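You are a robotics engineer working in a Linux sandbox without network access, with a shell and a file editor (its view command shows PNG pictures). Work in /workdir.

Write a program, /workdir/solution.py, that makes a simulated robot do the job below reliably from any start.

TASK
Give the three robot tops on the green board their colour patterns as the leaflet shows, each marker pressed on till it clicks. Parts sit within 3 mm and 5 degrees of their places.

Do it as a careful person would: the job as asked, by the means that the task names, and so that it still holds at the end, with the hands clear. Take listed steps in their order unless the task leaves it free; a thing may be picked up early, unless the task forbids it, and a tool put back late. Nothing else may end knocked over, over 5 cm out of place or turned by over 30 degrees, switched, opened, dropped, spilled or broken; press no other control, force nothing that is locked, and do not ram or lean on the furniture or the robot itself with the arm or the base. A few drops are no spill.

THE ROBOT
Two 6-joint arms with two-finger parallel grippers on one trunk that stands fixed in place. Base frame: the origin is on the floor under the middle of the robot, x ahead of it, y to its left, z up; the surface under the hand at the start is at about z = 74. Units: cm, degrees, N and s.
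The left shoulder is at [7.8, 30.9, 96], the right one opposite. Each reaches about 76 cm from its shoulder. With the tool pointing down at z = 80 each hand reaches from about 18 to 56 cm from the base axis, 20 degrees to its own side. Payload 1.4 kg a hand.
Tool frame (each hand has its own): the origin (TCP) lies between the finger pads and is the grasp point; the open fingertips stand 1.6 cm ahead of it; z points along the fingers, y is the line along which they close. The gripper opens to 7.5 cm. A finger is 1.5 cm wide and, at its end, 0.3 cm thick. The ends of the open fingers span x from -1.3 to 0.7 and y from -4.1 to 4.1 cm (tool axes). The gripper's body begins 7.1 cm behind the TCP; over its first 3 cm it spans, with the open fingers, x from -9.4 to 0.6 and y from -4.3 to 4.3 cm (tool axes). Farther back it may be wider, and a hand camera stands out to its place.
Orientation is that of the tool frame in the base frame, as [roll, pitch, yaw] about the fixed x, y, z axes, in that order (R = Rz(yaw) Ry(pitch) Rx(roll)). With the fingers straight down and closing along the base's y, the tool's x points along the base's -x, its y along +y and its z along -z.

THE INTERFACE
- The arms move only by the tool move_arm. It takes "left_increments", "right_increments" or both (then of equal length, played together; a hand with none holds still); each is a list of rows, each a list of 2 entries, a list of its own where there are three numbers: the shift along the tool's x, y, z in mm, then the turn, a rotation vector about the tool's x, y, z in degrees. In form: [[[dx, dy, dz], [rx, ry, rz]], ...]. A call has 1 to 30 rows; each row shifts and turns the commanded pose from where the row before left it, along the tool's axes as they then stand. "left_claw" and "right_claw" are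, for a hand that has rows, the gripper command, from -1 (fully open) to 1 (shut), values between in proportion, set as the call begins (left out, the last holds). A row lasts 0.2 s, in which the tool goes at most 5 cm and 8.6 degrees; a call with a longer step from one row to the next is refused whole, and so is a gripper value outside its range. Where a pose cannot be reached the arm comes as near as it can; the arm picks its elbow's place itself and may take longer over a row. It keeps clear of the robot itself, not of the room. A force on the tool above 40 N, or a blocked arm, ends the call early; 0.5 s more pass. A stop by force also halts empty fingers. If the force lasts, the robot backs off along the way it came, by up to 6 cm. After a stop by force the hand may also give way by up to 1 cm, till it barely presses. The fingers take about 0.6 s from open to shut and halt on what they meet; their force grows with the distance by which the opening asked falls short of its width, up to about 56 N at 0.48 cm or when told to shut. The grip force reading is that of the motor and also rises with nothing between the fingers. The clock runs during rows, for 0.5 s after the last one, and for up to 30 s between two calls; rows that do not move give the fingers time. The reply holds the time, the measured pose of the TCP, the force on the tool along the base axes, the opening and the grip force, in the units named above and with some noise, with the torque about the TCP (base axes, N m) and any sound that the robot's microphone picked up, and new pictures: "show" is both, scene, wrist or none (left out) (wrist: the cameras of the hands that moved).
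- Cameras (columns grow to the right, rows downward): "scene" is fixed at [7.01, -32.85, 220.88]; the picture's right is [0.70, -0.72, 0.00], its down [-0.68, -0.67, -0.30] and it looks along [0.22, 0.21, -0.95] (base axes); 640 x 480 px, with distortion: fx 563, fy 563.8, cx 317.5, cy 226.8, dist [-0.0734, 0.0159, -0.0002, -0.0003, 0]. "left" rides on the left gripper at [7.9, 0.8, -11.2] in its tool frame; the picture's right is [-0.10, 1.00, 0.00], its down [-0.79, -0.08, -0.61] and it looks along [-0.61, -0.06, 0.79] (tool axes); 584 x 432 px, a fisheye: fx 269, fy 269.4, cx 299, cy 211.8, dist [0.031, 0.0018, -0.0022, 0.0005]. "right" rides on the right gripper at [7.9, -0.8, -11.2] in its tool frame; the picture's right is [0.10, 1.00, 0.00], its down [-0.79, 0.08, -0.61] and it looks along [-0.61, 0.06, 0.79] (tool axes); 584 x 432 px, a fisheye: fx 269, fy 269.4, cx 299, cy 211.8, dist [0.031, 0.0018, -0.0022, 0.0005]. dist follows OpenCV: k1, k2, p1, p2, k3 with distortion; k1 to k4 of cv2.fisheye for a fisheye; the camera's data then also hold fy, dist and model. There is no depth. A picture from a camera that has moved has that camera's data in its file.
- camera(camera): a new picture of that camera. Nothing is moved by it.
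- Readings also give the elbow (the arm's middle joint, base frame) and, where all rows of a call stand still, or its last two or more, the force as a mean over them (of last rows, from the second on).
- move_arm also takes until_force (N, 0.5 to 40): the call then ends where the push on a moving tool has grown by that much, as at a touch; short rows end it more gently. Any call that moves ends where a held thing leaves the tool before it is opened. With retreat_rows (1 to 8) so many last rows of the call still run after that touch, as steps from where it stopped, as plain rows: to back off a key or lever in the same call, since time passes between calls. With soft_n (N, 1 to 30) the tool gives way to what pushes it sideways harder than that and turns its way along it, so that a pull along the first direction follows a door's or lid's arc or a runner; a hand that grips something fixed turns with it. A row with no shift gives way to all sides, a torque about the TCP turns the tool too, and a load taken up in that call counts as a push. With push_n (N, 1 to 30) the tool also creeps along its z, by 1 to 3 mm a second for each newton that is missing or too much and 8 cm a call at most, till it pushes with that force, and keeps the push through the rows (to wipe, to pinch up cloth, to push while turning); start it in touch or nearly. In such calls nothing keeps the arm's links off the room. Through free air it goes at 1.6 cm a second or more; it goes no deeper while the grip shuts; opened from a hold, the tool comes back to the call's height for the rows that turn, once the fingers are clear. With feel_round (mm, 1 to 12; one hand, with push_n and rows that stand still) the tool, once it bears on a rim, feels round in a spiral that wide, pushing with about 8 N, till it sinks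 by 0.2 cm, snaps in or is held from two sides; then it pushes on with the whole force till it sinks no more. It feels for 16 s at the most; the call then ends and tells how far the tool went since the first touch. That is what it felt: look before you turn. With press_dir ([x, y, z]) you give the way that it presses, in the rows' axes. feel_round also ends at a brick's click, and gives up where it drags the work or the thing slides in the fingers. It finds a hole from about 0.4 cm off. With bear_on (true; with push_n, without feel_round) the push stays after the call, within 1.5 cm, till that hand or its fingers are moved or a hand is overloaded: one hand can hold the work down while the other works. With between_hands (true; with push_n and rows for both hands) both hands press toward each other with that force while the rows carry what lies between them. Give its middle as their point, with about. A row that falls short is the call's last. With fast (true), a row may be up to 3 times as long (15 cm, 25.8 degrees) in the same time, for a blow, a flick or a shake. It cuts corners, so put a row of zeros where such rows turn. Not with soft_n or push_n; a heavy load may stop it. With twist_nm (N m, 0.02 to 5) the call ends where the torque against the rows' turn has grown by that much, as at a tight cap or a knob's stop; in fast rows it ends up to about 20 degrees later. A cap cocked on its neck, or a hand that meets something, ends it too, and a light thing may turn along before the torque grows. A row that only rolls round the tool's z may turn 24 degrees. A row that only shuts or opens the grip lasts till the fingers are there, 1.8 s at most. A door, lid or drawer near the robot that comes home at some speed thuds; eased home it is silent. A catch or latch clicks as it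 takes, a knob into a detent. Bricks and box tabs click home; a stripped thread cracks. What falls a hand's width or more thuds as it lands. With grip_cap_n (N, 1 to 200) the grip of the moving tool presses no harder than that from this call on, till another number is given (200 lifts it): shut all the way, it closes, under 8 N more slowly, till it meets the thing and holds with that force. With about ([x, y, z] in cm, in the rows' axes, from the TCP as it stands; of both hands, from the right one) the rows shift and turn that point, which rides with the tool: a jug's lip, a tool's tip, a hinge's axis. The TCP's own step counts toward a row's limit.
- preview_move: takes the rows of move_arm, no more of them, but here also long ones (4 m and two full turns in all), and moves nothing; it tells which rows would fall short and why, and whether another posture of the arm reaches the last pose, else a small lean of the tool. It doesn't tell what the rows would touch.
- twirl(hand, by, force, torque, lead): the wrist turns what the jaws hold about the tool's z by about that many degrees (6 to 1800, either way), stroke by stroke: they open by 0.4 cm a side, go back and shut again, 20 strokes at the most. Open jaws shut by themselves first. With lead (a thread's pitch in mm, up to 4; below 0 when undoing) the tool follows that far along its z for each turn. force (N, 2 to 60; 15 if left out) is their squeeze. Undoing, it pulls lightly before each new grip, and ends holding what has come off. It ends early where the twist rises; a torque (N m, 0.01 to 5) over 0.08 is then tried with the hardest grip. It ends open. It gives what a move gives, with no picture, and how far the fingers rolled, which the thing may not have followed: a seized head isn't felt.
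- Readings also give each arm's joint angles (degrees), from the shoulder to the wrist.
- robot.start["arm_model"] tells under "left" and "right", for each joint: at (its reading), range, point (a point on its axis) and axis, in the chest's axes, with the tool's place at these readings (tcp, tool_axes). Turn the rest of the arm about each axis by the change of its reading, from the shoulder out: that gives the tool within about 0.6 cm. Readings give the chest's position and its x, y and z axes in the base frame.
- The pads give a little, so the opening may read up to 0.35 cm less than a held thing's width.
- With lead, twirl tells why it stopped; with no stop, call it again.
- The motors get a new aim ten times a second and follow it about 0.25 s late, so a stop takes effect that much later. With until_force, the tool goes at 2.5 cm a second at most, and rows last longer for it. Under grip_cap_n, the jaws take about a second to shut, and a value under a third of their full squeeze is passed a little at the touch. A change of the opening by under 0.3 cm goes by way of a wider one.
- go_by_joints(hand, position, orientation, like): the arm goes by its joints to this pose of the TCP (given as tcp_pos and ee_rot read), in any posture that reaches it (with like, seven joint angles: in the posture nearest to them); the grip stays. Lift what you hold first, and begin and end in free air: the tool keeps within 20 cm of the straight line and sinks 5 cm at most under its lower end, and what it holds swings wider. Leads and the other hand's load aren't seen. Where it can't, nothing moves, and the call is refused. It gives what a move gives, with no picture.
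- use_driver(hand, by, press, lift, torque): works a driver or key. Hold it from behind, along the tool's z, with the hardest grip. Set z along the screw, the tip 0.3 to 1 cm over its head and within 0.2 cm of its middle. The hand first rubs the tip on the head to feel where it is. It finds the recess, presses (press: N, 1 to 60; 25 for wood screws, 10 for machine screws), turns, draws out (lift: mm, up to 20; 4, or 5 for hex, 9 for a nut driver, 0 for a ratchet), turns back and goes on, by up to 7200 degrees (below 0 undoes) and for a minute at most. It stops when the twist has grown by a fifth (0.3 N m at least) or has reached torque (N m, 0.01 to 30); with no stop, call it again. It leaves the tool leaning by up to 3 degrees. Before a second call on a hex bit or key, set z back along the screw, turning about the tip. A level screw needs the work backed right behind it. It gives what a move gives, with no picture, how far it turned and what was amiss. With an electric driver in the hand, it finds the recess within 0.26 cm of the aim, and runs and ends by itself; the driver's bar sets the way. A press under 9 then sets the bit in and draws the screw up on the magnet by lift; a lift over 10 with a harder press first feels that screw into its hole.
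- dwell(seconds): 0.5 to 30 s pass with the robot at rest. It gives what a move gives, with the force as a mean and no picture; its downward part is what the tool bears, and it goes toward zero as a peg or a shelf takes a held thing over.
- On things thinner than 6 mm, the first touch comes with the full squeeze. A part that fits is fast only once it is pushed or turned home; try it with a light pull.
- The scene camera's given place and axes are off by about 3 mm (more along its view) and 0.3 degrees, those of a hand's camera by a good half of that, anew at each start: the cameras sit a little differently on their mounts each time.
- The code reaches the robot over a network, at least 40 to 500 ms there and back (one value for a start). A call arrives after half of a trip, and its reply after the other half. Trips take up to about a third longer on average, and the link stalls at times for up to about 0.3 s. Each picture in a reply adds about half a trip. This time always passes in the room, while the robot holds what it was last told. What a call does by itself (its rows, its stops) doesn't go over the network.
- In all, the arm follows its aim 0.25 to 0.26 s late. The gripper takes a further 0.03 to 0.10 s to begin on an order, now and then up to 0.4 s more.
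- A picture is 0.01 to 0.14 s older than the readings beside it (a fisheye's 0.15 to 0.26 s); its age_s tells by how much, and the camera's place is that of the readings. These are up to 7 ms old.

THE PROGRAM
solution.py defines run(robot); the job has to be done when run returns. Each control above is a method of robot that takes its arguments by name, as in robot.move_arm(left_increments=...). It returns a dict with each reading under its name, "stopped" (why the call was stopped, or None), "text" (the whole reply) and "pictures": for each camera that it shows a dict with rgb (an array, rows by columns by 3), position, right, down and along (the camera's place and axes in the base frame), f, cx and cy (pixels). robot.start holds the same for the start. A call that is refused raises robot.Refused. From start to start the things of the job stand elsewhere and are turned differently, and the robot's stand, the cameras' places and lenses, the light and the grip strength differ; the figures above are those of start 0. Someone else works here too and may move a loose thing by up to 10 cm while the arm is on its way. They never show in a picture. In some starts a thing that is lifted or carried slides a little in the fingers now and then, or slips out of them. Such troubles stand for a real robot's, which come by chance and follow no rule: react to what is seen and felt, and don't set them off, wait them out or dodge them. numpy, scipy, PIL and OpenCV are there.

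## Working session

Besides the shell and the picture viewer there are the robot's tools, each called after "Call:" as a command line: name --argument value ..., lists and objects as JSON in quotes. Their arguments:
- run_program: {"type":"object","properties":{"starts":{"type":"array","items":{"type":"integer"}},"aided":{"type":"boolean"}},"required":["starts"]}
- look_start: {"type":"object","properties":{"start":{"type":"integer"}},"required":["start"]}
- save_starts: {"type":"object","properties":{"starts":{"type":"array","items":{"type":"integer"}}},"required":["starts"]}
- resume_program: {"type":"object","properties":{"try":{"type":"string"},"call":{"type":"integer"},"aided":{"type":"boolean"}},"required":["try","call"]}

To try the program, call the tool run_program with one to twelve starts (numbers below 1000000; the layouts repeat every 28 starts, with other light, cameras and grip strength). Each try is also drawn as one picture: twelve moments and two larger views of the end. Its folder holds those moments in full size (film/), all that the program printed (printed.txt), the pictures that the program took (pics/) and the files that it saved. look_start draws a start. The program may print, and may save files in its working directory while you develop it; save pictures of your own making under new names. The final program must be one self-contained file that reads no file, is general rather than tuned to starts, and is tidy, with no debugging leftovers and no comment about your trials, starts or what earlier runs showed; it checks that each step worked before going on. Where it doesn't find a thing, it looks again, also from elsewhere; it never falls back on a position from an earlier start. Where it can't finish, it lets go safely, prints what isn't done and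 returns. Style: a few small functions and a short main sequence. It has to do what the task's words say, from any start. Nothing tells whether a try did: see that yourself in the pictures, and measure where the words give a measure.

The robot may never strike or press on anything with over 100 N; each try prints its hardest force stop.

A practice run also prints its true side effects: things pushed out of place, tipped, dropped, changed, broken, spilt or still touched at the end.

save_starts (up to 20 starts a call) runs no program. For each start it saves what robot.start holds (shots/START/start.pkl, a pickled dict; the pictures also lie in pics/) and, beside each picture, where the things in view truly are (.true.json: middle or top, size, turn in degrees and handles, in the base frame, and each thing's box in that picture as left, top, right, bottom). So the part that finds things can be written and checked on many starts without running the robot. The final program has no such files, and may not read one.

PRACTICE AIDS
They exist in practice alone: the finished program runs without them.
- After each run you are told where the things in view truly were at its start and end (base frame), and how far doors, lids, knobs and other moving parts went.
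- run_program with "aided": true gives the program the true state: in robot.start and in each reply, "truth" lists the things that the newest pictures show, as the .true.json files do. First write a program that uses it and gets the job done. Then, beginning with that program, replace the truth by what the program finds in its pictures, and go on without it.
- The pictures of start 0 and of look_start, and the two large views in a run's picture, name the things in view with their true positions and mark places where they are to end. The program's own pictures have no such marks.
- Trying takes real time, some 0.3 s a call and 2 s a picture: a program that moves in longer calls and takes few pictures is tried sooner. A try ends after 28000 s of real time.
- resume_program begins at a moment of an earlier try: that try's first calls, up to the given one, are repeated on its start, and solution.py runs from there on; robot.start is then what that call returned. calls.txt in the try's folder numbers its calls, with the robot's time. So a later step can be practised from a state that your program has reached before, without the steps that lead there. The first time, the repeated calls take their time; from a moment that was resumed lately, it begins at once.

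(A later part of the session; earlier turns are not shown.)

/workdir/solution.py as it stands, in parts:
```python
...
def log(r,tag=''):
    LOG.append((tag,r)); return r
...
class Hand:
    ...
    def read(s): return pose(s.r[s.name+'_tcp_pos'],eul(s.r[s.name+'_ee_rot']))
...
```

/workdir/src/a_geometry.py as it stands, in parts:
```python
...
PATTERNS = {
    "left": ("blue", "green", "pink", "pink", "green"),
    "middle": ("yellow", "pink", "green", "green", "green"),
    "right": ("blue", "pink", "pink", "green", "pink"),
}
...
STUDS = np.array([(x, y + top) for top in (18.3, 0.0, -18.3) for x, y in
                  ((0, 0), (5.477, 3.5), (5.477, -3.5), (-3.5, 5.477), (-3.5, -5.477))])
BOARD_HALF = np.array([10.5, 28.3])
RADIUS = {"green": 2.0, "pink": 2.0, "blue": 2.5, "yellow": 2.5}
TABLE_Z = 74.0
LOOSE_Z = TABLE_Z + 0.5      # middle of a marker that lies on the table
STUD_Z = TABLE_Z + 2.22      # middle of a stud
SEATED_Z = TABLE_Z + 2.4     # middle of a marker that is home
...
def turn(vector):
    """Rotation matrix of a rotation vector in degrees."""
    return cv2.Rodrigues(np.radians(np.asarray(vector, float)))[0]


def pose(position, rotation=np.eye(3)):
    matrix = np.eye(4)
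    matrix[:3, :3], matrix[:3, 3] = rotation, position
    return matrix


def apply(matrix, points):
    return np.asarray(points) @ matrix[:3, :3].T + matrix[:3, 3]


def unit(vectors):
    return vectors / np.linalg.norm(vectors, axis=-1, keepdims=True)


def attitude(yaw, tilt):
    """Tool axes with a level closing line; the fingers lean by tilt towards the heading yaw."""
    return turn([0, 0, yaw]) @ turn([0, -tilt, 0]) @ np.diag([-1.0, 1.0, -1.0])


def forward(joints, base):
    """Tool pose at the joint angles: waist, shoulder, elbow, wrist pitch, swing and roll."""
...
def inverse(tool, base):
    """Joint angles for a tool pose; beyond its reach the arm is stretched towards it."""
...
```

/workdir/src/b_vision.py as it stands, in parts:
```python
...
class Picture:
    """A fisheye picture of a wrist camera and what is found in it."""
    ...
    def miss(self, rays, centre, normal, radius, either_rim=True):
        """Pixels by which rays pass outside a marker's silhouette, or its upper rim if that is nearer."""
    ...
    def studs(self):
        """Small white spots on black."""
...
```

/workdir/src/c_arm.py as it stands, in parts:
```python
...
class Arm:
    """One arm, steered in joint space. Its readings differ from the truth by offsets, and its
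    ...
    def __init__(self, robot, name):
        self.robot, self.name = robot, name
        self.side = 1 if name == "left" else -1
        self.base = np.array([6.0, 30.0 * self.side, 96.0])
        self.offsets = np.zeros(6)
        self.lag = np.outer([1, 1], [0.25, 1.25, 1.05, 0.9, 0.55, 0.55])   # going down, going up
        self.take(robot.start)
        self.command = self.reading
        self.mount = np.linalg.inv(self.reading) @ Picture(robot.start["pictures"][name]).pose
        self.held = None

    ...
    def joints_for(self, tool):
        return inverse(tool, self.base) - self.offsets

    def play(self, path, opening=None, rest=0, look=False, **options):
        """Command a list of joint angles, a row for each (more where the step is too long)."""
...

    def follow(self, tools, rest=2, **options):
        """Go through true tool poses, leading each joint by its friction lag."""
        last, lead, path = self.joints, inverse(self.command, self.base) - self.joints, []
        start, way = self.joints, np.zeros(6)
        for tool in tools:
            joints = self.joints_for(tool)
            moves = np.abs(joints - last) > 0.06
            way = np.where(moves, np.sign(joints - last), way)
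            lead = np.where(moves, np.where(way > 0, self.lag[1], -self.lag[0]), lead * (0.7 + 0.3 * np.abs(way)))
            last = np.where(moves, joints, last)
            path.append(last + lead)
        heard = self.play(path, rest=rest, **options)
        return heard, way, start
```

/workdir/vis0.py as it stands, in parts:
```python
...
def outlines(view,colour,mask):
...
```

```bash
cd /workdir/src; python - <<'E'
s=open('c_arm.py').read()
a=s.index('    def follow(')
s=s[:a]+'''    def follow(self, tools, rest=2, learn=False, **options):
        """Go through true tool poses, leading each joint by its friction lag."""
        aim, way, path = self.joints, np.zeros(6), []
        lead = np.clip(inverse(self.command, self.base) - self.joints, -self.lag[0], self.lag[1])
        for tool in tools:
            step = self.joints_for(tool) - aim
            moves = np.abs(step) > 0.05
            way, aim = np.where(moves, np.sign(step), way), aim + step * moves
            path.append(aim + np.select([way > 0, way < 0], [self.lag[1], -self.lag[0]], 0.6 * lead))
        heard = self.play(path, rest=rest, **options)
        if learn:
            short = way * (aim - self.joints)
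            self.lag = np.clip(self.lag + 0.5 * short * [way < 0, way > 0], 0.2 * LAG, 1.9 * LAG)
        return heard

    def shift(self, goal, stride=1.0, **options):
        """Go straight to a true tool pose nearby, a stride to a row."""
        start = self.tool
        spin = Rotation.from_matrix(goal[:3, :3] @ start[:3, :3].T).as_rotvec(degrees=True)
        way = goal[:3, 3] - start[:3, 3]
        count = int(max(np.linalg.norm(way) / stride, np.linalg.norm(spin) / 4)) + 1
        parts = np.sin(np.arange(1, count + 1) / count * np.pi / 2)
        return self.follow([pose(start[:3, 3] + t * way, turn(t * spin) @ start[:3, :3]) for t in parts], **options)

    def polar(self, tool):
        """A pose as bearing and distance from the shoulder, height, heading and tilt."""
        x, y = tool[:2, 3] - self.base[:2]
        yaw = np.degrees(np.arctan2(-tool[0, 1], tool[1, 1]))
        bearing = np.degrees(np.arctan2(y, x))
        tilt = np.degrees(np.arctan2(-tool[2, 0], -tool[2, 2]))
        return np.array([bearing, np.hypot(x, y), tool[2, 3], (yaw - bearing + 180) % 360 - 180, tilt])

    def travel(self, goal, **options):
        """Rise to the carrying height, swing round and come down to a true tool pose."""
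        start, end = self.polar(self.tool), self.polar(goal)
        corners = [start, start.copy(), end.copy(), end]
        for corner in corners[1:3]:
            corner[2] = max(corner[2], CARRY_Z)
            corner[1] = min(corner[1], max(corner[1] - 1.0, 24.0))
        tools = []
        for a, b in zip(corners, corners[1:]):
            change = np.abs(b - a)
            count = int(max(np.radians(change[0]) * max(a[1], b[1]) / 3.2, change[1] / 3.2, change[2] / 2.2,
                            (change[0] + change[3]) / 7.5, change[4] / 5)) + 1
            for bearing, distance, z, heading, tilt in np.linspace(a, b, count + 1)[1:]:
                x, y, _ = self.base + turn([0, 0, bearing]) @ [distance, 0, 0]
                tools.append(pose([x, y, z], attitude(bearing + heading, tilt)))
        return self.follow(tools, **options)

    def picture(self):
        return Picture(self.reply["pictures"][self.name])
'''
s=s.replace("self.lag = np.outer([1, 1], [0.25, 1.25, 1.05, 0.9, 0.55, 0.55])   # going down, going up","self.lag = np.array([LAG, LAG])    # for falling and for rising joint angles")
s=s.replace("STILL =","LAG = np.array([0.25, 1.25, 1.05, 0.9, 0.55, 0.55])\nCARRY_Z = TABLE_Z + 9.0\nSTILL =")
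open('c_arm.py','w').write(s)
E
cat > d_world.py <<'E'


# ---------------------------------------------------------------- the map of the table

@dataclass(eq=False)
class Marker:
    colour: str
    centre: np.ndarray
    error: float         # how well its place is known


@dataclass(eq=False)
class Slot:
    name: str
    colour: str
    stud: np.ndarray
    filled: bool = False

    @property
    def seat(self):
        return np.array([*self.stud[:2], SEATED_Z])


def on_plane(camera, rays, z):
    """Where rays of a camera meet the level plane at height z."""
    rays = rays @ camera[:3, :3].T
    return camera[:3, 3] + rays * ((z - camera[2, 3]) / np.minimum(rays[..., 2], -1e-3))[..., None]


def nudged(matrix, change):
    return pose(matrix[:3, 3] + change[:3], turn(change[3:]) @ matrix[:3, :3])


def camera_over_board(picture):
    """The camera's pose in the board's frame, if the picture shows the studs of all three tops."""
    rays = np.array([stud.ray for stud in picture.studs()]).reshape(-1, 3)
    seen, model = on_plane(picture.pose, rays, STUD_Z)[:, :2] @ [1, 1j], STUDS @ [1, 1j]
    guesses = []
    for a, b, k in product(seen, seen, range(10)):
        scale = (a - b) / (model[k] - model[k + 5])
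        if abs(scale - 1) < 0.5:
            gaps = np.abs(seen[:, None] - (a + scale * (model - model[k]))).min(0)
            guesses.append((np.minimum(gaps, 2.0).sum(), a - scale * model[k], scale))
    if not guesses:
        return None
    _, middle, scale = min(guesses, key=lambda guess: guess[0])
    camera = np.linalg.inv(pose([middle.real, middle.imag, 0], turn([0, 0, np.angle(scale, deg=True)]))) @ picture.pose
    gaps = np.abs(seen[:, None] - (middle + scale * model))
    points = np.c_[STUDS, np.full(len(STUDS), STUD_Z)]
    for gate in (2.0, 1.0, 0.4):
        near = gaps.min(0) < gate
        if near.sum() < 8:
            return None
        matched, start = rays[gaps.argmin(0)[near]], camera
        fit = least_squares(lambda x: 270 * (unit(apply(np.linalg.inv(nudged(start, x)), points[near])) - matched).ravel(),
                            np.zeros(6), loss="soft_l1")
        camera = nudged(start, fit.x)
        gaps = np.linalg.norm(on_plane(camera, rays, STUD_Z)[:, None] - points, axis=2)
    return camera if (gaps.min(0) < 0.4).sum() >= 12 else None


def calibrate(views):
    """The board's pose and the arms' joint offsets that agree with all (arm, joints, camera) views."""
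    arms = list({arm.name: arm for arm, _, _ in views}.values())

    def board(x):
        return pose([x[0], x[1], 0], turn([0, 0, x[2]]))

    def misfit(x):
        errors = [x[3:] / 6]
        for arm, joints, camera in views:
            tool = forward(joints + x[3:].reshape(-1, 6)[arms.index(arm)], arm.base)
            gap = np.linalg.inv(tool @ arm.mount) @ board(x) @ camera
            errors += [gap[:3, 3] / 0.3, Rotation.from_matrix(gap[:3, :3]).as_rotvec(degrees=True) / 0.5,
                       (tool - forward(joints, arm.base))[:3, 3] / 1.2]
        return np.concatenate(errors)

    x = least_squares(misfit, np.r_[45.0, np.zeros(2 + 6 * len(arms))]).x
    for arm, offsets in zip(arms, x[3:].reshape(-1, 6)):
        arm.offsets = offsets
    return board(x)


class Table:
    """Where the studs and the loose markers are."""

    def __init__(self, board):
        self.board, self.loose = board, []
        places = ("centre", "far left", "far right", "near left", "near right")
        wanted = [(f"{place} of the {top} top", colour)
                  for top, colours in PATTERNS.items() for place, colour in zip(places, colours)]
        self.slots = [Slot(name, colour, apply(board, [*stud, STUD_Z])) for (name, colour), stud in zip(wanted, STUDS)]

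    def off_board(self, points):
        """Level distance of points from the board; below zero over it."""
        over = np.abs(apply(np.linalg.inv(self.board), points)[..., :2]) - BOARD_HALF
        return np.where(over.max(-1) > 0, np.linalg.norm(np.maximum(over, 0), axis=-1), over.max(-1))

    def landmarks(self):
        marks = [(slot.colour, slot.seat, 0.05) if slot.filled else ("stud", slot.stud, 0.02) for slot in self.slots]
        marks += [(marker.colour, marker.centre, marker.error) for marker in self.loose]
        return [np.array(column) for column in zip(*marks)]

    def locate(self, arm, picture, sightings):
        """Correct the arm's offsets so that the sightings fall on the landmarks; tells how many do."""
        kinds, points, errors = self.landmarks()
        if not sightings:
            return 0
        rays = np.array([s.ray for s in sightings])
        distances, pixels = np.array([(s.distance, s.pixels) for s in sightings]).T
        is_stud = np.array([s.kind == "stud" for s in sightings])
        alike = np.array([s.kind for s in sightings])[:, None] == kinds
        before, offsets = arm.offsets, arm.offsets

        def seen_from(offsets):
            return apply(np.linalg.inv(forward(arm.joints + offsets, arm.base) @ arm.mount), points)

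        for gate in (3.0, 1.6, 0.7):
            local = seen_from(offsets)
            reach = np.linalg.norm(local, axis=1)
            gaps = np.linalg.norm(rays[:, None] * reach[:, None] - local, axis=2)
            gaps[~alike | (np.abs(np.log(distances[:, None] / reach)) > np.where(is_stud, 0.4, 0.2)[:, None])] = 99
            mark = gaps.argmin(1)
            use = (gaps.min(1) < gate + errors[mark]) & (gaps.argmin(0)[mark] == np.arange(len(mark)))
            if not use.any():
                return 0
            mark = mark[use]
            spread = np.hypot(np.where(is_stud[use], 0.3, 0.5) / picture.focal[0], errors[mark] / reach[mark])
            depth = np.where(is_stud[use], 99, 0.008 + 0.35 / pixels[use])

            def misfit(x):
                local = seen_from(x)[mark]
                fits = np.r_[((unit(local) - rays[use]) / spread[:, None]).ravel(),
                             np.log(np.linalg.norm(local, axis=1) / distances[use]) / depth]
                return np.r_[fits / (1 + (fits / 2)**2)**0.25, (x - before) / 0.6]

            offsets = least_squares(misfit, offsets, max_nfev=10).x
        arm.offsets = offsets
        return int(use.sum())

    def note(self, camera, sightings, firm):
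        """Update the loose markers from a located picture; returns those that it shows."""
        shown, strays = [], []
        for sighting in sightings:
            centre = on_plane(camera, sighting.ray, LOOSE_Z)
            reach = np.linalg.norm(centre - camera[:3, 3])
            if abs(np.log(sighting.distance / reach)) > 0.05 + 1.0 / sighting.pixels or self.off_board(centre) < 0.5:
                continue
            fresh = Marker(sighting.kind, centre, (0.002 + 0.012 / firm**0.5) * reach**2 / (camera[2, 3] - LOOSE_Z))
            known = self.nearest(fresh, self.loose)
            if known and np.linalg.norm(known.centre - centre) < max(3.0, 2 * (known.error + fresh.error)):
                if fresh.error < 1.5 * known.error or np.linalg.norm(known.centre - centre) > 3 * fresh.error:
                    known.centre, known.error = centre, fresh.error
                shown.append(known)
            elif fresh.error < 1.5:
                strays.append(fresh)
        for fresh in strays:
            moved = self.nearest(fresh, [marker for marker in self.loose if marker not in shown])
            if self.missing(fresh.colour) > 0:
                self.loose.append(fresh)
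                shown.append(fresh)
            elif moved:
                moved.centre, moved.error = fresh.centre, fresh.error
                shown.append(moved)
        return shown

    @staticmethod
    def nearest(marker, others):
        alike = [other for other in others if other.colour == marker.colour]
        return min(alike, key=lambda other: np.linalg.norm(other.centre - marker.centre), default=None)

    def missing(self, colour):
        return (sum(slot.colour == colour and not slot.filled for slot in self.slots)
                - sum(marker.colour == colour for marker in self.loose))

    def observe(self, arm):
        """Take in the arm's newest picture; returns it and the loose markers that it shows."""
        picture = arm.picture()
        markers = picture.markers((arm.tool @ arm.mount)[2, :3])
        arm.firm = self.locate(arm, picture, markers + picture.studs())
        return picture, self.note(arm.tool @ arm.mount, markers, arm.firm) if arm.firm else []


def station(arm, x, y, z, yaw, tilt):
    """A tool pose given for the left arm, mirrored for the right one."""
    return pose([x, y * arm.side, z], attitude(yaw * arm.side, tilt))


def park(arm):
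    arm.travel(station(arm, 27, 46, 99, 38, 0), rest=0)


def find_board(arms):
    """Let each arm look at the board until it has seen all of it twice."""
    views = []
    for arm in arms:
        found = 0
        for place in ((35, 6, 100, -12, 12), (38, 16, 97, -28, 16), (30, 0, 100, 0, 5), (41, 4, 98, 5, 15),
                      (30, 14, 102, 10, 0), (36, -6, 100, -25, 10)):
            arm.travel(station(arm, *place), opening=0.5, rest=3, look=True)
            picture = arm.picture()
            camera = camera_over_board(picture)
            if camera is not None:
                views.append((arm, arm.joints, camera, picture))
                found += 1
            if found == 2:
                break
        park(arm)
    if not views:
        return None
    table = Table(calibrate([view[:3] for view in views]))
    for _, _, camera, picture in views:
        table.note(table.board @ camera, picture.markers(camera[2, :3]), 15)
    return table
E
cd ..; cat > dev.py <<'E'


import pickle, time as _time
np.set_printoptions(precision=2,suppress=True,linewidth=170)
LOG=[]
class Spy:
    def __init__(s,robot): s._r=robot; s.start=robot.start; s.Refused=robot.Refused; LOG.append(('start',{},robot.start))
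    def __getattr__(s,n):
        def f(**k):
            r=getattr(s._r,n)(**k); LOG.append((n,k,r))
            extra={a:b for a,b in r.items() if not a.startswith(('left','right','chest')) and a not in('pictures','text','truth','time_s','taken') and b is not None}
            if extra: print('   !!',len(LOG)-1,extra)
            return r
        return f
def dump(): pickle.dump(LOG,open('log.pkl','wb'))
def true_near(arm,p):
    T=arm.reply.get('truth')
    if not T: return None
    t=min(T,key=lambda t:np.linalg.norm(np.array(t['centre'])-p)); return np.array(t['centre']),t['tilt']
E
cat > e3.py <<'E'

CORNERS=np.array([[0.7,0,1.6],[-0.8,0,1.6]])
def hold_for(tilt,gap=0.2):
    R=attitude(0,tilt); p=R@[np.clip(tilt/30,-1,1)*0.45-0.05,0,1.6]; p[2]=(CORNERS@R.T)[:,2].min()+0.5-gap
    return R.T@p
def run(robot):
    robot=Spy(robot)
    try:
        arms=[Arm(robot,'left'),Arm(robot,'right')]
        park(arms[1])
        table=find_board(arms)
        print(table.board[:2,3],np.degrees(np.arctan2(table.board[1,0],table.board[0,0])),[a.offsets for a in arms])
        for m in table.loose: print(m.colour,m.centre[:2],round(m.error,2),m.centre[:2]-true_near(arms[0],m.centre)[0][:2])
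        for arm,spot in ((arms[1],[33,-33.5]),(arms[0],[33,25.0])):
          for tilt in (-15,0,15,30,45):
            R=attitude(0,tilt); c=np.array([spot[0]+(0 if tilt<40 else 10),spot[1]+(0 if tilt<40 else -16 if arm.side<0 else 3.5),74.5]); h=hold_for(tilt,0)
            arm.travel(pose(c+[0,0,3]-R@h,R),opening=5,rest=3,look=True); o=arm.offsets; table.observe(arm)
            print(arm.name,tilt,'firm',arm.firm,'doff',arm.offsets-o,'err',apply(arm.tool,h)-c-[0,0,3])
            for dz in (1.0,0.2,-0.2,-0.6):
                arm.shift(pose(c+[0,0,dz]-R@h,R),stride=.5,rest=3,look=dz in(0.2,-0.6),learn=dz>0)
                if dz in(0.2,-0.6): table.observe(arm)
                print('    ',dz,arm.firm,'err',apply(arm.tool,h)-c-[0,0,dz],'corner z',apply(arm.tool,CORNERS)[:,2],'F',arm.reply[arm.name+'_mean force'])
            print('    lag',arm.lag.ravel())
          park(arm)
    finally: dump()
E
cat src/a_geometry.py src/b_vision.py src/c_arm.py src/d_world.py dev.py e3.py > solution.py; python -c "import solution"
```

```text
(no output)
```

Call:
run_program --starts '[0]' --aided true

```text
start 0: the program ran to its end; ended at 147 s after 59 calls; force stops 0; side effects: none; picture: runs/006_start0/film.png
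truly, at the start (base frame, cm): team marker middle [53.2, -42.1, 74.5], turned -161.0 degrees; number marker middle [56.9, 24.0, 74.5], turned -93.0 degrees; number marker middle [37.5, -26.9, 74.5], turned 98.0 degrees; number marker middle [59.7, 32.0, 74.5], turned 24.0 degrees; number marker middle [45.4, -41.8, 74.5], turned -48.0 degrees; team marker middle [35.6, -8.8, 74.5], turned -75.0 degrees; number marker middle [32.1, 5.9, 74.5], turned -42.0 degrees; number marker middle [37.5, -43.5, 74.5], turned 116.0 degrees; number marker middle [62.6, 7.8, 74.5], turned -57.0 degrees; number marker middle [39.2, 33.2, 74.5], turned -177.0 degrees; team marker middle [34.2, 16.6, 74.5], turned 41.0 degrees; number marker middle [36.8, -19.5, 74.5], turned -27.0 degrees; number marker middle [32.1, -57.7, 74.5], turned 1.0 degrees; number marker middle [47.2, 22.2, 74.5], turned -76.0 degrees; number marker middle [66.0, -39.0, 74.5], turned 48.0 degrees
truly, at the end (base frame, cm): team marker middle [53.2, -42.1, 74.5], turned -161.0 degrees; number marker middle [56.9, 24.0, 74.5], turned -93.0 degrees; number marker middle [37.5, -26.9, 74.5], turned 98.0 degrees; number marker middle [59.7, 32.0, 74.5], turned 24.0 degrees; number marker middle [45.4, -41.8, 74.5], turned -48.0 degrees; team marker middle [35.6, -8.8, 74.5], turned -75.0 degrees; number marker middle [32.1, 5.9, 74.5], turned -42.0 degrees; number marker middle [37.5, -43.5, 74.5], turned 116.0 degrees; number marker middle [62.6, 7.8, 74.5], turned -57.0 degrees; number marker middle [39.2, 33.2, 74.5], turned -177.0 degrees; team marker middle [34.2, 16.6, 74.5], turned 41.0 degrees; number marker middle [36.8, -19.5, 74.5], turned -27.0 degrees; number marker middle [32.1, -57.7, 74.5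], turned 1.0 degrees; number marker middle [47.2, 22.2, 74.5], turned -76.0 degrees; number marker middle [66.0, -39.0, 74.5], turned 48.0 degrees
19  0.58] corner z [73.97 75.04] F [-5.94, 2.15, 6.7]
    lag [0.42 1.25 0.82 1.   0.63 0.46 0.43 1.05 0.49 0.9  0.78 0.53]
left -15 firm 12 doff [ 1.23  0.    0.57 -0.76 -0.27  1.12] err [ 0.34  0.54 -0.38]
     1.0 12 err [-0.25  0.14 -0.21] corner z [75.18 74.79] F [0.43, 0.4, 2.01]
     0.2 12 err [-0.21  0.04 -0.05] corner z [74.54 74.14] F [-4.47, 1.16, 2.66]
     -0.2 12 err [-0.19  0.06  0.32] corner z [74.52 74.12] F [-1.68, 1.39, 4.5]
     -0.6 13 err [-0.22  0.04  0.7 ] corner z [74.5 74.1] F [-1.86, 1.74, 7.16]
    lag [0.33 1.25 0.96 1.01 0.55 0.65 0.25 1.21 0.7  0.9  0.51 0.55]
left 0 firm 15 doff [-0.08 -0.37 -0.28  0.6  -0.07  0.05] err [ 0.02 -0.03 -0.01]
     1.0 15 err [ 0.09  0.06 -0.12] corner z [74.87 74.88] F [0.21, 0.03, 2.08]
     0.2 8 err [-0.25  0.05 -0.01] corner z [74.2  74.19] F [-0.26, 0.37, 3.59]
     -0.2 8 err [-0.2  -0.    0.39] corner z [74.2  74.19] F [-4.44, 1.0, 5.71]
     -0.6 9 err [-0.24  0.05  0.81] corner z [74.22 74.21] F [-2.77, 0.83, 11.57]
    lag [0.34 1.25 0.96 0.74 0.55 0.74 0.16 1.24 0.47 0.9  0.51 0.55]
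left 15 firm 14 doff [ 0.2  -0.54 -0.13  0.47 -0.05 -0.16] err [-0.02  0.11  0.01]
     1.0 14 err [-0.07 -0.01 -0.12] corner z [74.88 75.26] F [0.04, 0.53, 2.33]
     0.2 9 err [-0.27  0.08  0.01] corner z [74.22 74.59] F [-0.14, 0.77, 5.16]
     -0.2 9 err [-0.23  0.08  0.41] corner z [74.21 74.58] F [-2.14, 1.19, 10.61]
     -0.6 11 err [-0.28  0.11  0.87] corner z [74.28 74.65] F [-3.67, 3.03, 17.07]
    lag [0.31 1.25 0.96 1.06 0.52 0.74 0.16 1.12 0.58 0.9  0.51 0.53]
left 30 firm 13 doff [-0.26 -0.58  0.09  0.26 -0.04 -0.16] err [-0.26  0.13 -0.06]
     1.0 13 err [-0.13  0.06 -0.07] corner z [74.93 75.68] F [0.09, 0.9, 2.6]
     0.2 9 err [-0.51  0.12 -0.06] corner z [74.15 74.88] F [-2.42, 1.08, 7.93]
     -0.2 9 err [-0.43  0.03  0.35] corner z [74.15 74.88] F [-10.16, 3.22, 20.6]
     -0.6 10 err [-0.57  0.11  0.73] corner z [74.13 74.87] F [-11.9, 3.95, 32.74]
    lag [0.33 1.25 0.96 1.49 0.52 0.72 0.16 1.47 0.37 0.9  0.49 0.53]
left 45 firm 7 doff [ 0.62  0.52  0.32  0.04  0.1  -0.16] err [-0.34  0.52 -0.5 ]
     1.0 7 err [ 0.02  0.   -0.11] corner z [74.89 75.95] F [0.52, 0.58, 2.81]
     0.2 3 err [-0.32 -0.14 -0.04] corner z [74.16 75.21] F [-0.24, 0.01, 3.05]
     -0.2 3 err [ 0.11 -0.16  0.35] corner z [74.15 75.22] F [-7.07, 0.17, 9.58]
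     -0.6 3 err [ 0.13 -0.33  0.76] corner z [74.15 75.23] F [-9.83, 0.1, 14.19]
    lag [0.27 1.25 0.96 1.35 0.46 0.72 0.08 1.31 0.39 0.9  0.36 0.53]
```

```bash
cd /workdir; head -50 runs/006_start0/printed.txt | cut -c1-150
```

```text
[49.23 -9.2 ] -1.0734128005036832 [array([-2.25, -2.44,  2.54, -3.19,  3.18, -0.76]), array([-0.1 ,  3.72, -3.55,  5.29, -1.99,  0.52])]
green [ 36.36 -43.35] 0.37 [-1.14  0.15]
green [59.87 31.64] 0.34 [ 0.17 -0.36]
green [ 36.62 -26.78] 0.17 [-0.88  0.12]
green [ 36.08 -19.37] 0.17 [-0.72  0.13]
green [39.44 33.16] 0.3 [ 0.24 -0.04]
green [31.83  5.97] 0.28 [-0.27  0.07]
pink [ 65.04 -39.59] 0.43 [-0.96 -0.59]
pink [ 44.22 -41.98] 0.27 [-1.18 -0.18]
pink [62.32  7.54] 0.41 [-0.28 -0.26]
pink [57.07 23.69] 0.3 [ 0.17 -0.31]
pink [47.34 22.13] 0.22 [ 0.14 -0.07]
blue [ 52.   -42.39] 0.32 [-1.2  -0.29]
blue [34.16 16.69] 0.17 [-0.04  0.09]
yellow [35.08 -8.68] 0.19 [-0.52  0.12]
right -15 firm 14 doff [ 1.39 -1.24  0.06  0.75  1.3   1.44] err [0.42 1.15 0.53]
     1.0 14 err [-0.21  0.09 -0.09] corner z [75.3  74.91] F [0.48, 1.32, 2.23]
     0.2 13 err [0.12 0.09 0.05] corner z [74.64 74.25] F [-4.03, 1.17, 1.56]
     -0.2 13 err [0.02 0.03 0.04] corner z [74.23 73.84] F [0.64, 0.73, 3.65]
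     -0.6 12 err [0.06 0.04 0.46] corner z [74.25 73.86] F [1.63, 0.85, 5.99]
    lag [0.21 1.25 0.87 0.6  0.63 0.47 0.25 1.23 0.63 0.9  0.55 0.47]
right 0 firm 14 doff [ 0.33  0.33  0.47 -0.3  -0.81  0.4 ] err [-0.54 -0.06 -0.37]
     1.0 14 err [-0.21 -0.   -0.1 ] corner z [74.91 74.9 ] F [-0.02, 1.11, 2.05]
     0.2 13 err [-0.08 -0.06 -0.07] corner z [74.13 74.13] F [0.41, -0.08, 2.0]
     -0.2 13 err [-0.14 -0.01  0.09] corner z [73.89 73.89] F [-3.43, -0.07, 3.3]
     -0.6 12 err [-0.12 -0.    0.52] corner z [73.92 73.91] F [-4.63, 0.09, 6.48]
    lag [0.17 1.25 0.87 0.44 0.63 0.39 0.13 1.13 0.39 0.9  0.53 0.42]
right 15 firm 12 doff [ 0.88  0.78  0.09 -0.5  -0.76  0.53] err [-0.25  0.3  -0.41]
     1.0 12 err [-0.07  0.08 -0.1 ] corner z [74.91 75.28] F [0.68, 0.63, 2.79]
     0.2 10 err [0.04 0.06 0.19] corner z [74.39 74.78] F [0.64, 0.99, 2.37]
     -0.2 10 err [-0.07  0.02  0.13] corner z [73.93 74.32] F [0.29, 1.41, 6.18]
     -0.6 10 err [-0.08  0.06  0.57] corner z [73.97 74.36] F [-0.53, 0.65, 11.18]
    lag [0.43 1.25 0.87 0.83 0.63 0.46 0.13 0.99 0.6  0.9  0.84 0.42]
right 30 firm 13 doff [ 0.8   0.79 -0.01 -0.34 -1.44  0.35] err [-0.48  0.29 -0.56]
     1.0 13 err [-0.1   0.02 -0.1 ] corner z [74.9  75.65] F [0.27, 1.32, 3.29]
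     0.2 9 err [-0.02  0.1   0.19] corner z [74.39 75.15] F [0.69, 1.31, 2.99]
     -0.2 9 err [-0.1   0.03  0.18] corner z [73.98 74.72] F [-2.43, 2.16, 8.98]
     -0.6 9 err [-0.11  0.08  0.61] corner z [74.01 74.77] F [-6.43, 3.35, 19.82]
    lag [0.42 1.25 0.87 1.06 0.63 0.46 0.13 1.   0.55 0.9  0.81 0.42]
right 45 firm 6 doff [-0.79 -0.6   0.78  0.3  -0.02 -0.7 ] err [-0.86 -0.59 -0.14]
     1.0 6 err [-0.17 -0.19  0.07] corner z [75.08 76.13] F [-3.55, 2.1, 2.51]
     0.2 2 err [-0.09 -0.61  0.15] corner z [74.34 75.41] F [0.33, -1.08, 2.47]
     -0.2 2 err [ 0.   -0.14  0.21] corner z [74.01 75.07] F [-3.87, 1.41, 3.22]
     -0.6 2 err [ 0.   -0.19  0.58] corner z [73.97 75.04] F [-5.94, 2.15, 6.7]
    lag [0.42 1.25 0.82 1.   0.63 0.46 0.43 1.05 0.49 0.9  0.78 0.53]
left -15 firm 12 doff [ 1.23  0.    0.57 -0.76 -0.27  1.12] err [ 0.34  0.54 -0.38]
     1.0 12 err [-0.25  0.14 -0.21] corner z [75.18 74.79] F [0.43, 0.4, 2.01]
     0.2 12 err [-0.21  0.04 -0.05] corner z [74.54 74.14] F [-4.47, 1.16, 2.66]
     -0.2 12 err [-0.19  0.06  0.32] corner z [74.52 74.12] F [-1.68, 1.39, 4.5]
     -0.6 13 err [-0.22  0.04  0.7 ] corner z [74.5 74.1] F [-1.86, 1.74, 7.16]
```

```bash
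cd /workdir; cat > e4.py <<'E'

CORNERS=np.array([[0.7,0,1.6],[-0.8,0,1.6]])
def hold_for(tilt,gap=0.2):
    R=attitude(0,tilt); p=R@[np.clip(tilt/30,-1,1)*0.45-0.05,0,1.6]; p[2]=(CORNERS@R.T)[:,2].min()+0.5-gap
    return R.T@p
def measure(arm,pic,colour,centre,normal,along=0.1):
    to=np.linalg.inv(arm.mount); r=RADIUS[colour]
    if not pic.outlines[colour]: return None
    rays=np.vstack(pic.outlines[colour]); x=np.r_[centre,0]; view=unit(centre-arm.mount[:3,3])
    f=lambda x,rays,e=True:pic.miss(rays,apply(to,x[:3]),to[:3,:3]@turn([0,x[3],0])@normal,r,e)
    rays=rays[rays@unit(apply(to,centre))>np.cos(1.7*r/np.linalg.norm(apply(to,centre)))]
    for e,loss in ((False,'soft_l1'),(True,'cauchy')):
        s=least_squares(lambda x:np.r_[f(x,rays,e),(x[:3]-centre)@view/along*3,x[3]/2*3],x,loss=loss,f_scale=.5); x=s.x
    return x[:3],x[3],np.mean(np.abs(s.fun)<1),len(rays)
def run(robot):
    robot=Spy(robot)
    try:
        arms=[Arm(robot,'left'),Arm(robot,'right')]
        park(arms[1])
        table=find_board(arms); arm=arms[1]
        for xy,si,off,tilt in (((37.5,-26.9),13,(0,0),10),((53.2,-42.1),10,(0.1,0),15),((45.4,-41.8),14,(0,0.2),10),((32.1,-57.7),12,(0.3,0),20),((35.6,-8.8),5,(0,-0.4),20),((36.8,-19.5),9,(-0.2,0),25),((37.5,-43.5),7,(0,0),30)):
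            m=min(table.loose,key=lambda m:np.linalg.norm(m.centre[:2]-xy)); slot=table.slots[si]
            print('====',m.colour,slot.name,off,tilt)
            yaw=np.degrees(np.arctan2(*(m.centre-arm.base)[1::-1])); R=attitude(yaw,tilt); h=hold_for(tilt); op=2*RADIUS[m.colour]+1.8
            arm.travel(pose(m.centre+[0,0,3]-R@h,R),opening=op,rest=3,look=True); table.observe(arm)
            print(' hover',arm.firm,apply(arm.tool,h)-m.centre)
            for dz in (1.2,0):
                arm.shift(pose(m.centre+[0,0,dz]-R@h,R),stride=.5,rest=3,look=True,learn=dz>0); table.observe(arm)
                print(' ',dz,arm.firm,apply(arm.tool,h)-m.centre)
            arm.play([],opening=0,rest=6,look=True); m.error=1; pic,shown=table.observe(arm)
            held=apply(np.linalg.inv(arm.tool),m.centre); normal=arm.tool[2,:3]
            print('  grip w',arm.width,'plan',h,'plane',held,'fit',measure(arm,pic,m.colour,held,normal),'free',measure(arm,pic,m.colour,held,normal,10))
            table.loose.remove(m)
            yaw=np.degrees(np.arctan2(*(slot.stud-arm.base)[1::-1])); R=attitude(yaw,tilt)
            arm.travel(pose(slot.seat+[0,0,2.5]-R@held,R),rest=3,look=True); pic,_=table.observe(arm)
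            fit=measure(arm,pic,m.colour,held,normal); print('  carry',arm.firm,fit); held=fit[0]
            aim=slot.seat+[*off,0]
            for k in range(5):
                arm.shift(pose(aim+[0,0,1.15]-R@held,R),stride=.5,rest=3,look=True,learn=True); pic,_=table.observe(arm)
                e=apply(arm.tool,held)-aim; print('  align',arm.firm,e,'tilt',arm.tool[:3,:3]@normal)
                if np.hypot(*e[:2])<0.07: break
            for dz in (0.6,0.2,-0.1,-0.4,-0.7,-1.0):
                t=arm.tool; 
                if dz>=0.2: heard=arm.shift(pose(aim+[0,0,dz]-R@held,R),stride=.3,rest=3,look=True); q0=inverse(arm.command,arm.base); qa=arm.joints_for(pose(aim+[0,0,dz]-R@held,R))
                else: heard=arm.play([q0+arm.joints_for(pose(aim+[0,0,dz]-R@held,R))-qa],rest=3,look=True)
                pic,_=table.observe(arm); F=arm.reply['right_mean force']
                fit=measure(arm,pic,m.colour,held,normal)
                print('  down',dz,arm.firm,apply(arm.tool,held)-slot.seat,'F',F,'slip',fit[0]-held,round(fit[1],1),true_near(arm,slot.seat+[0.4,0,0]))
                if 'click' in heard or F[2]>28: print(heard[-200:]); break
            arm.shift(pose(arm.tool[:3,3],R),rest=1)
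            arm.play([],opening=2*RADIUS[m.colour]+1.0,rest=3)
            arm.shift(pose(arm.tool[:3,3]+[0,0,4],R),rest=3,look=True)
            slot.filled=True; pic,_=table.observe(arm); print('  after',arm.firm,true_near(arm,slot.seat))
        park(arm)
    finally: dump()
E
cat src/a_geometry.py src/b_vision.py src/c_arm.py src/d_world.py dev.py e4.py > solution.py; python -c "import solution"
```

```text
(no output)
```

Call:
run_program --starts '[0]' --aided true

```text
start 0: the program ran to its end; ended at 299 s after 129 calls; force stops 0; side effects: none; picture: runs/007_start0/film.png
truly, at the start (base frame, cm): team marker middle [53.2, -42.1, 74.5], turned -161.0 degrees; number marker middle [56.9, 24.0, 74.5], turned -93.0 degrees; number marker middle [37.5, -26.9, 74.5], turned 98.0 degrees; number marker middle [59.7, 32.0, 74.5], turned 24.0 degrees; number marker middle [45.4, -41.8, 74.5], turned -48.0 degrees; team marker middle [35.6, -8.8, 74.5], turned -75.0 degrees; number marker middle [32.1, 5.9, 74.5], turned -42.0 degrees; number marker middle [37.5, -43.5, 74.5], turned 116.0 degrees; number marker middle [62.6, 7.8, 74.5], turned -57.0 degrees; number marker middle [39.2, 33.2, 74.5], turned -177.0 degrees; team marker middle [34.2, 16.6, 74.5], turned 41.0 degrees; number marker middle [36.8, -19.5, 74.5], turned -27.0 degrees; number marker middle [32.1, -57.7, 74.5], turned 1.0 degrees; number marker middle [47.2, 22.2, 74.5], turned -76.0 degrees; number marker middle [66.0, -39.0, 74.5], turned 48.0 degrees
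truly, at the end (base frame, cm): team marker middle [49.8, -27.3, 76.4], turned -142.0 degrees; number marker middle [56.9, 24.0, 74.5], turned -93.0 degrees; number marker middle [46.3, -21.8, 76.4], turned 104.0 degrees; number marker middle [59.7, 32.0, 74.5], turned 24.0 degrees; number marker middle [46.3, -32.8, 76.5], turned -32.0 degrees; team marker middle [50.1, -9.4, 76.9], turned -86.0 degrees; number marker middle [32.1, 5.9, 74.5], turned -42.0 degrees; number marker middle [55.3, -30.8, 76.4], turned 139.0 degrees; number marker middle [62.6, 7.8, 74.5], turned -57.0 degrees; number marker middle [39.2, 33.2, 74.5], turned -177.0 degrees; team marker middle [34.2, 16.6, 74.5], turned 41.0 degrees; number marker middle [46.3, -14.5, 76.4], turned -27.0 degrees; number marker middle [55.3, -12.5, 76.4], turned 71.0 degrees; number marker middle [47.2, 22.2, 74.5], turned -76.0 degrees; number marker middle [66.0, -39.0, 74.5], turned 48.0 degrees
 [-0.1  -0.18  1.06] tilt [-0.  0.  1.]
  align 13 [ 0.09 -0.09  1.2 ] tilt [-0.01 -0.    1.  ]
  align 12 [ 0.04 -0.08  1.09] tilt [-0.01 -0.    1.  ]
  align 12 [ 0.21 -0.    1.28] tilt [-0.01 -0.    1.  ]
  align 12 [-0.09 -0.03  1.05] tilt [-0. -0.  1.]
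  down 0.6 10 [-0.26 -0.02  0.6 ] F [0.25, -0.39, 2.22] slip [ 0.01  0.01 -0.  ] -0.2 (array([ 45.7, -14.6,  77.2]), 1)
  down 0.2 10 [-0.1   0.06  0.37] F [-0.11, -0.48, 2.01] slip [ 0.03  0.01 -0.04] -0.1 (array([ 45.9, -14.5,  77. ]), 0)
  down -0.1 11 [0.01 0.1  0.37] F [-0.58, -0.41, 3.4] slip [ 0.    0.01 -0.  ] -0.0 (array([ 46. , -14.5,  77. ]), 0)
  down -0.4 10 [ 0.26  0.13 -0.08] F [0.13, -0.6, 3.35] slip [-0.01  0.02 -0.01] 0.2 (array([ 46.3, -14.5,  76.5]), 0)
  down -0.7 10 [ 0.29  0.16 -0.12] F [-0.11, -0.37, 3.61] slip [-0.    0.01 -0.01] 0.1 (array([ 46.3, -14.5,  76.5]), 0)
   !! 108 {'heard': 'snap'}
  down -1.0 9 [ 0.31  0.11 -0.23] F [0.03, -0.33, 5.25] slip [-0.01  0.   -0.01] 0.7 (array([ 46.3, -14.5,  76.4]), 0)
  after 15 (array([ 46.3, -14.5,  76.4]), 0)
==== pink far right of the middle top (0, 0) 30
 hover 2 [0.07 2.84 2.49]
  1.2 2 [-0.18  0.46  1.19]
  0 2 [-0.12  0.08  0.05]
  grip w 3.84 plan [0.33 0.   1.47] plane [ 0.21 -0.19  1.66] fit (array([-0.02, -0.17,  2.05]), np.float64(1.2811099038227654), np.float64(0.9891304347826086), 182) free (array([-0.03, -0.17,  2.06]), np.float64(1.267186675032855), np.float64(0.9945652173913043), 182)
  carry 12 (array([ 0.01, -0.14,  2.07]), np.float64(2.4499650961153168), np.float64(0.9617486338797814), 181)
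  align 12 [-0.24 -0.33  0.45] tilt [0.02 0.01 1.  ]
  align 11 [-0.04 -0.09  0.84] tilt [0. 0. 1.]
  align 11 [-0.01 -0.03  0.96] tilt [ 0. -0.  1.]
  down 0.6 11 [ 0.03 -0.05  0.81] F [1.13, -0.71, 2.08] slip [-0.02 -0.02 -0.01] 1.0 (array([ 55.1, -12.6,  77.4]), 1)
  down 0.2 11 [ 0.02 -0.04  0.4 ] F [-0.93, -0.8, 3.14] slip [-0.02 -0.01 -0.01] 1.1 (array([ 55.1, -12.6,  77. ]), 1)
  down -0.1 12 [ 0.03 -0.03  0.4 ] F [-1.97, -1.27, 4.18] slip [-0.02 -0.01 -0.02] 1.1 (array([ 55.1, -12.6,  77. ]), 1)
   !! 123 {'heard': 'snap'}
  down -0.4 9 [ 0.25  0.1  -0.22] F [-0.89, -0.47, 3.25] slip [-0.02 -0.01 -0.02] 1.1 (array([ 55.3, -12.5,  76.4]), 0)
  down -0.7 9 [ 0.25  0.1  -0.22] F [-1.33, -0.47, 4.94] slip [-0.02 -0.02 -0.02] 1.0 (array([ 55.3, -12.5,  76.4]), 0)
  down -1.0 9 [ 0.25  0.09 -0.22] F [-0.51, -0.56, 7.18] slip [-0.02 -0.01 -0.01] 1.0 (array([ 55.3, -12.5,  76.4]), 0)
  after 11 (array([ 55.3, -12.5,  76.4]), 0)
```

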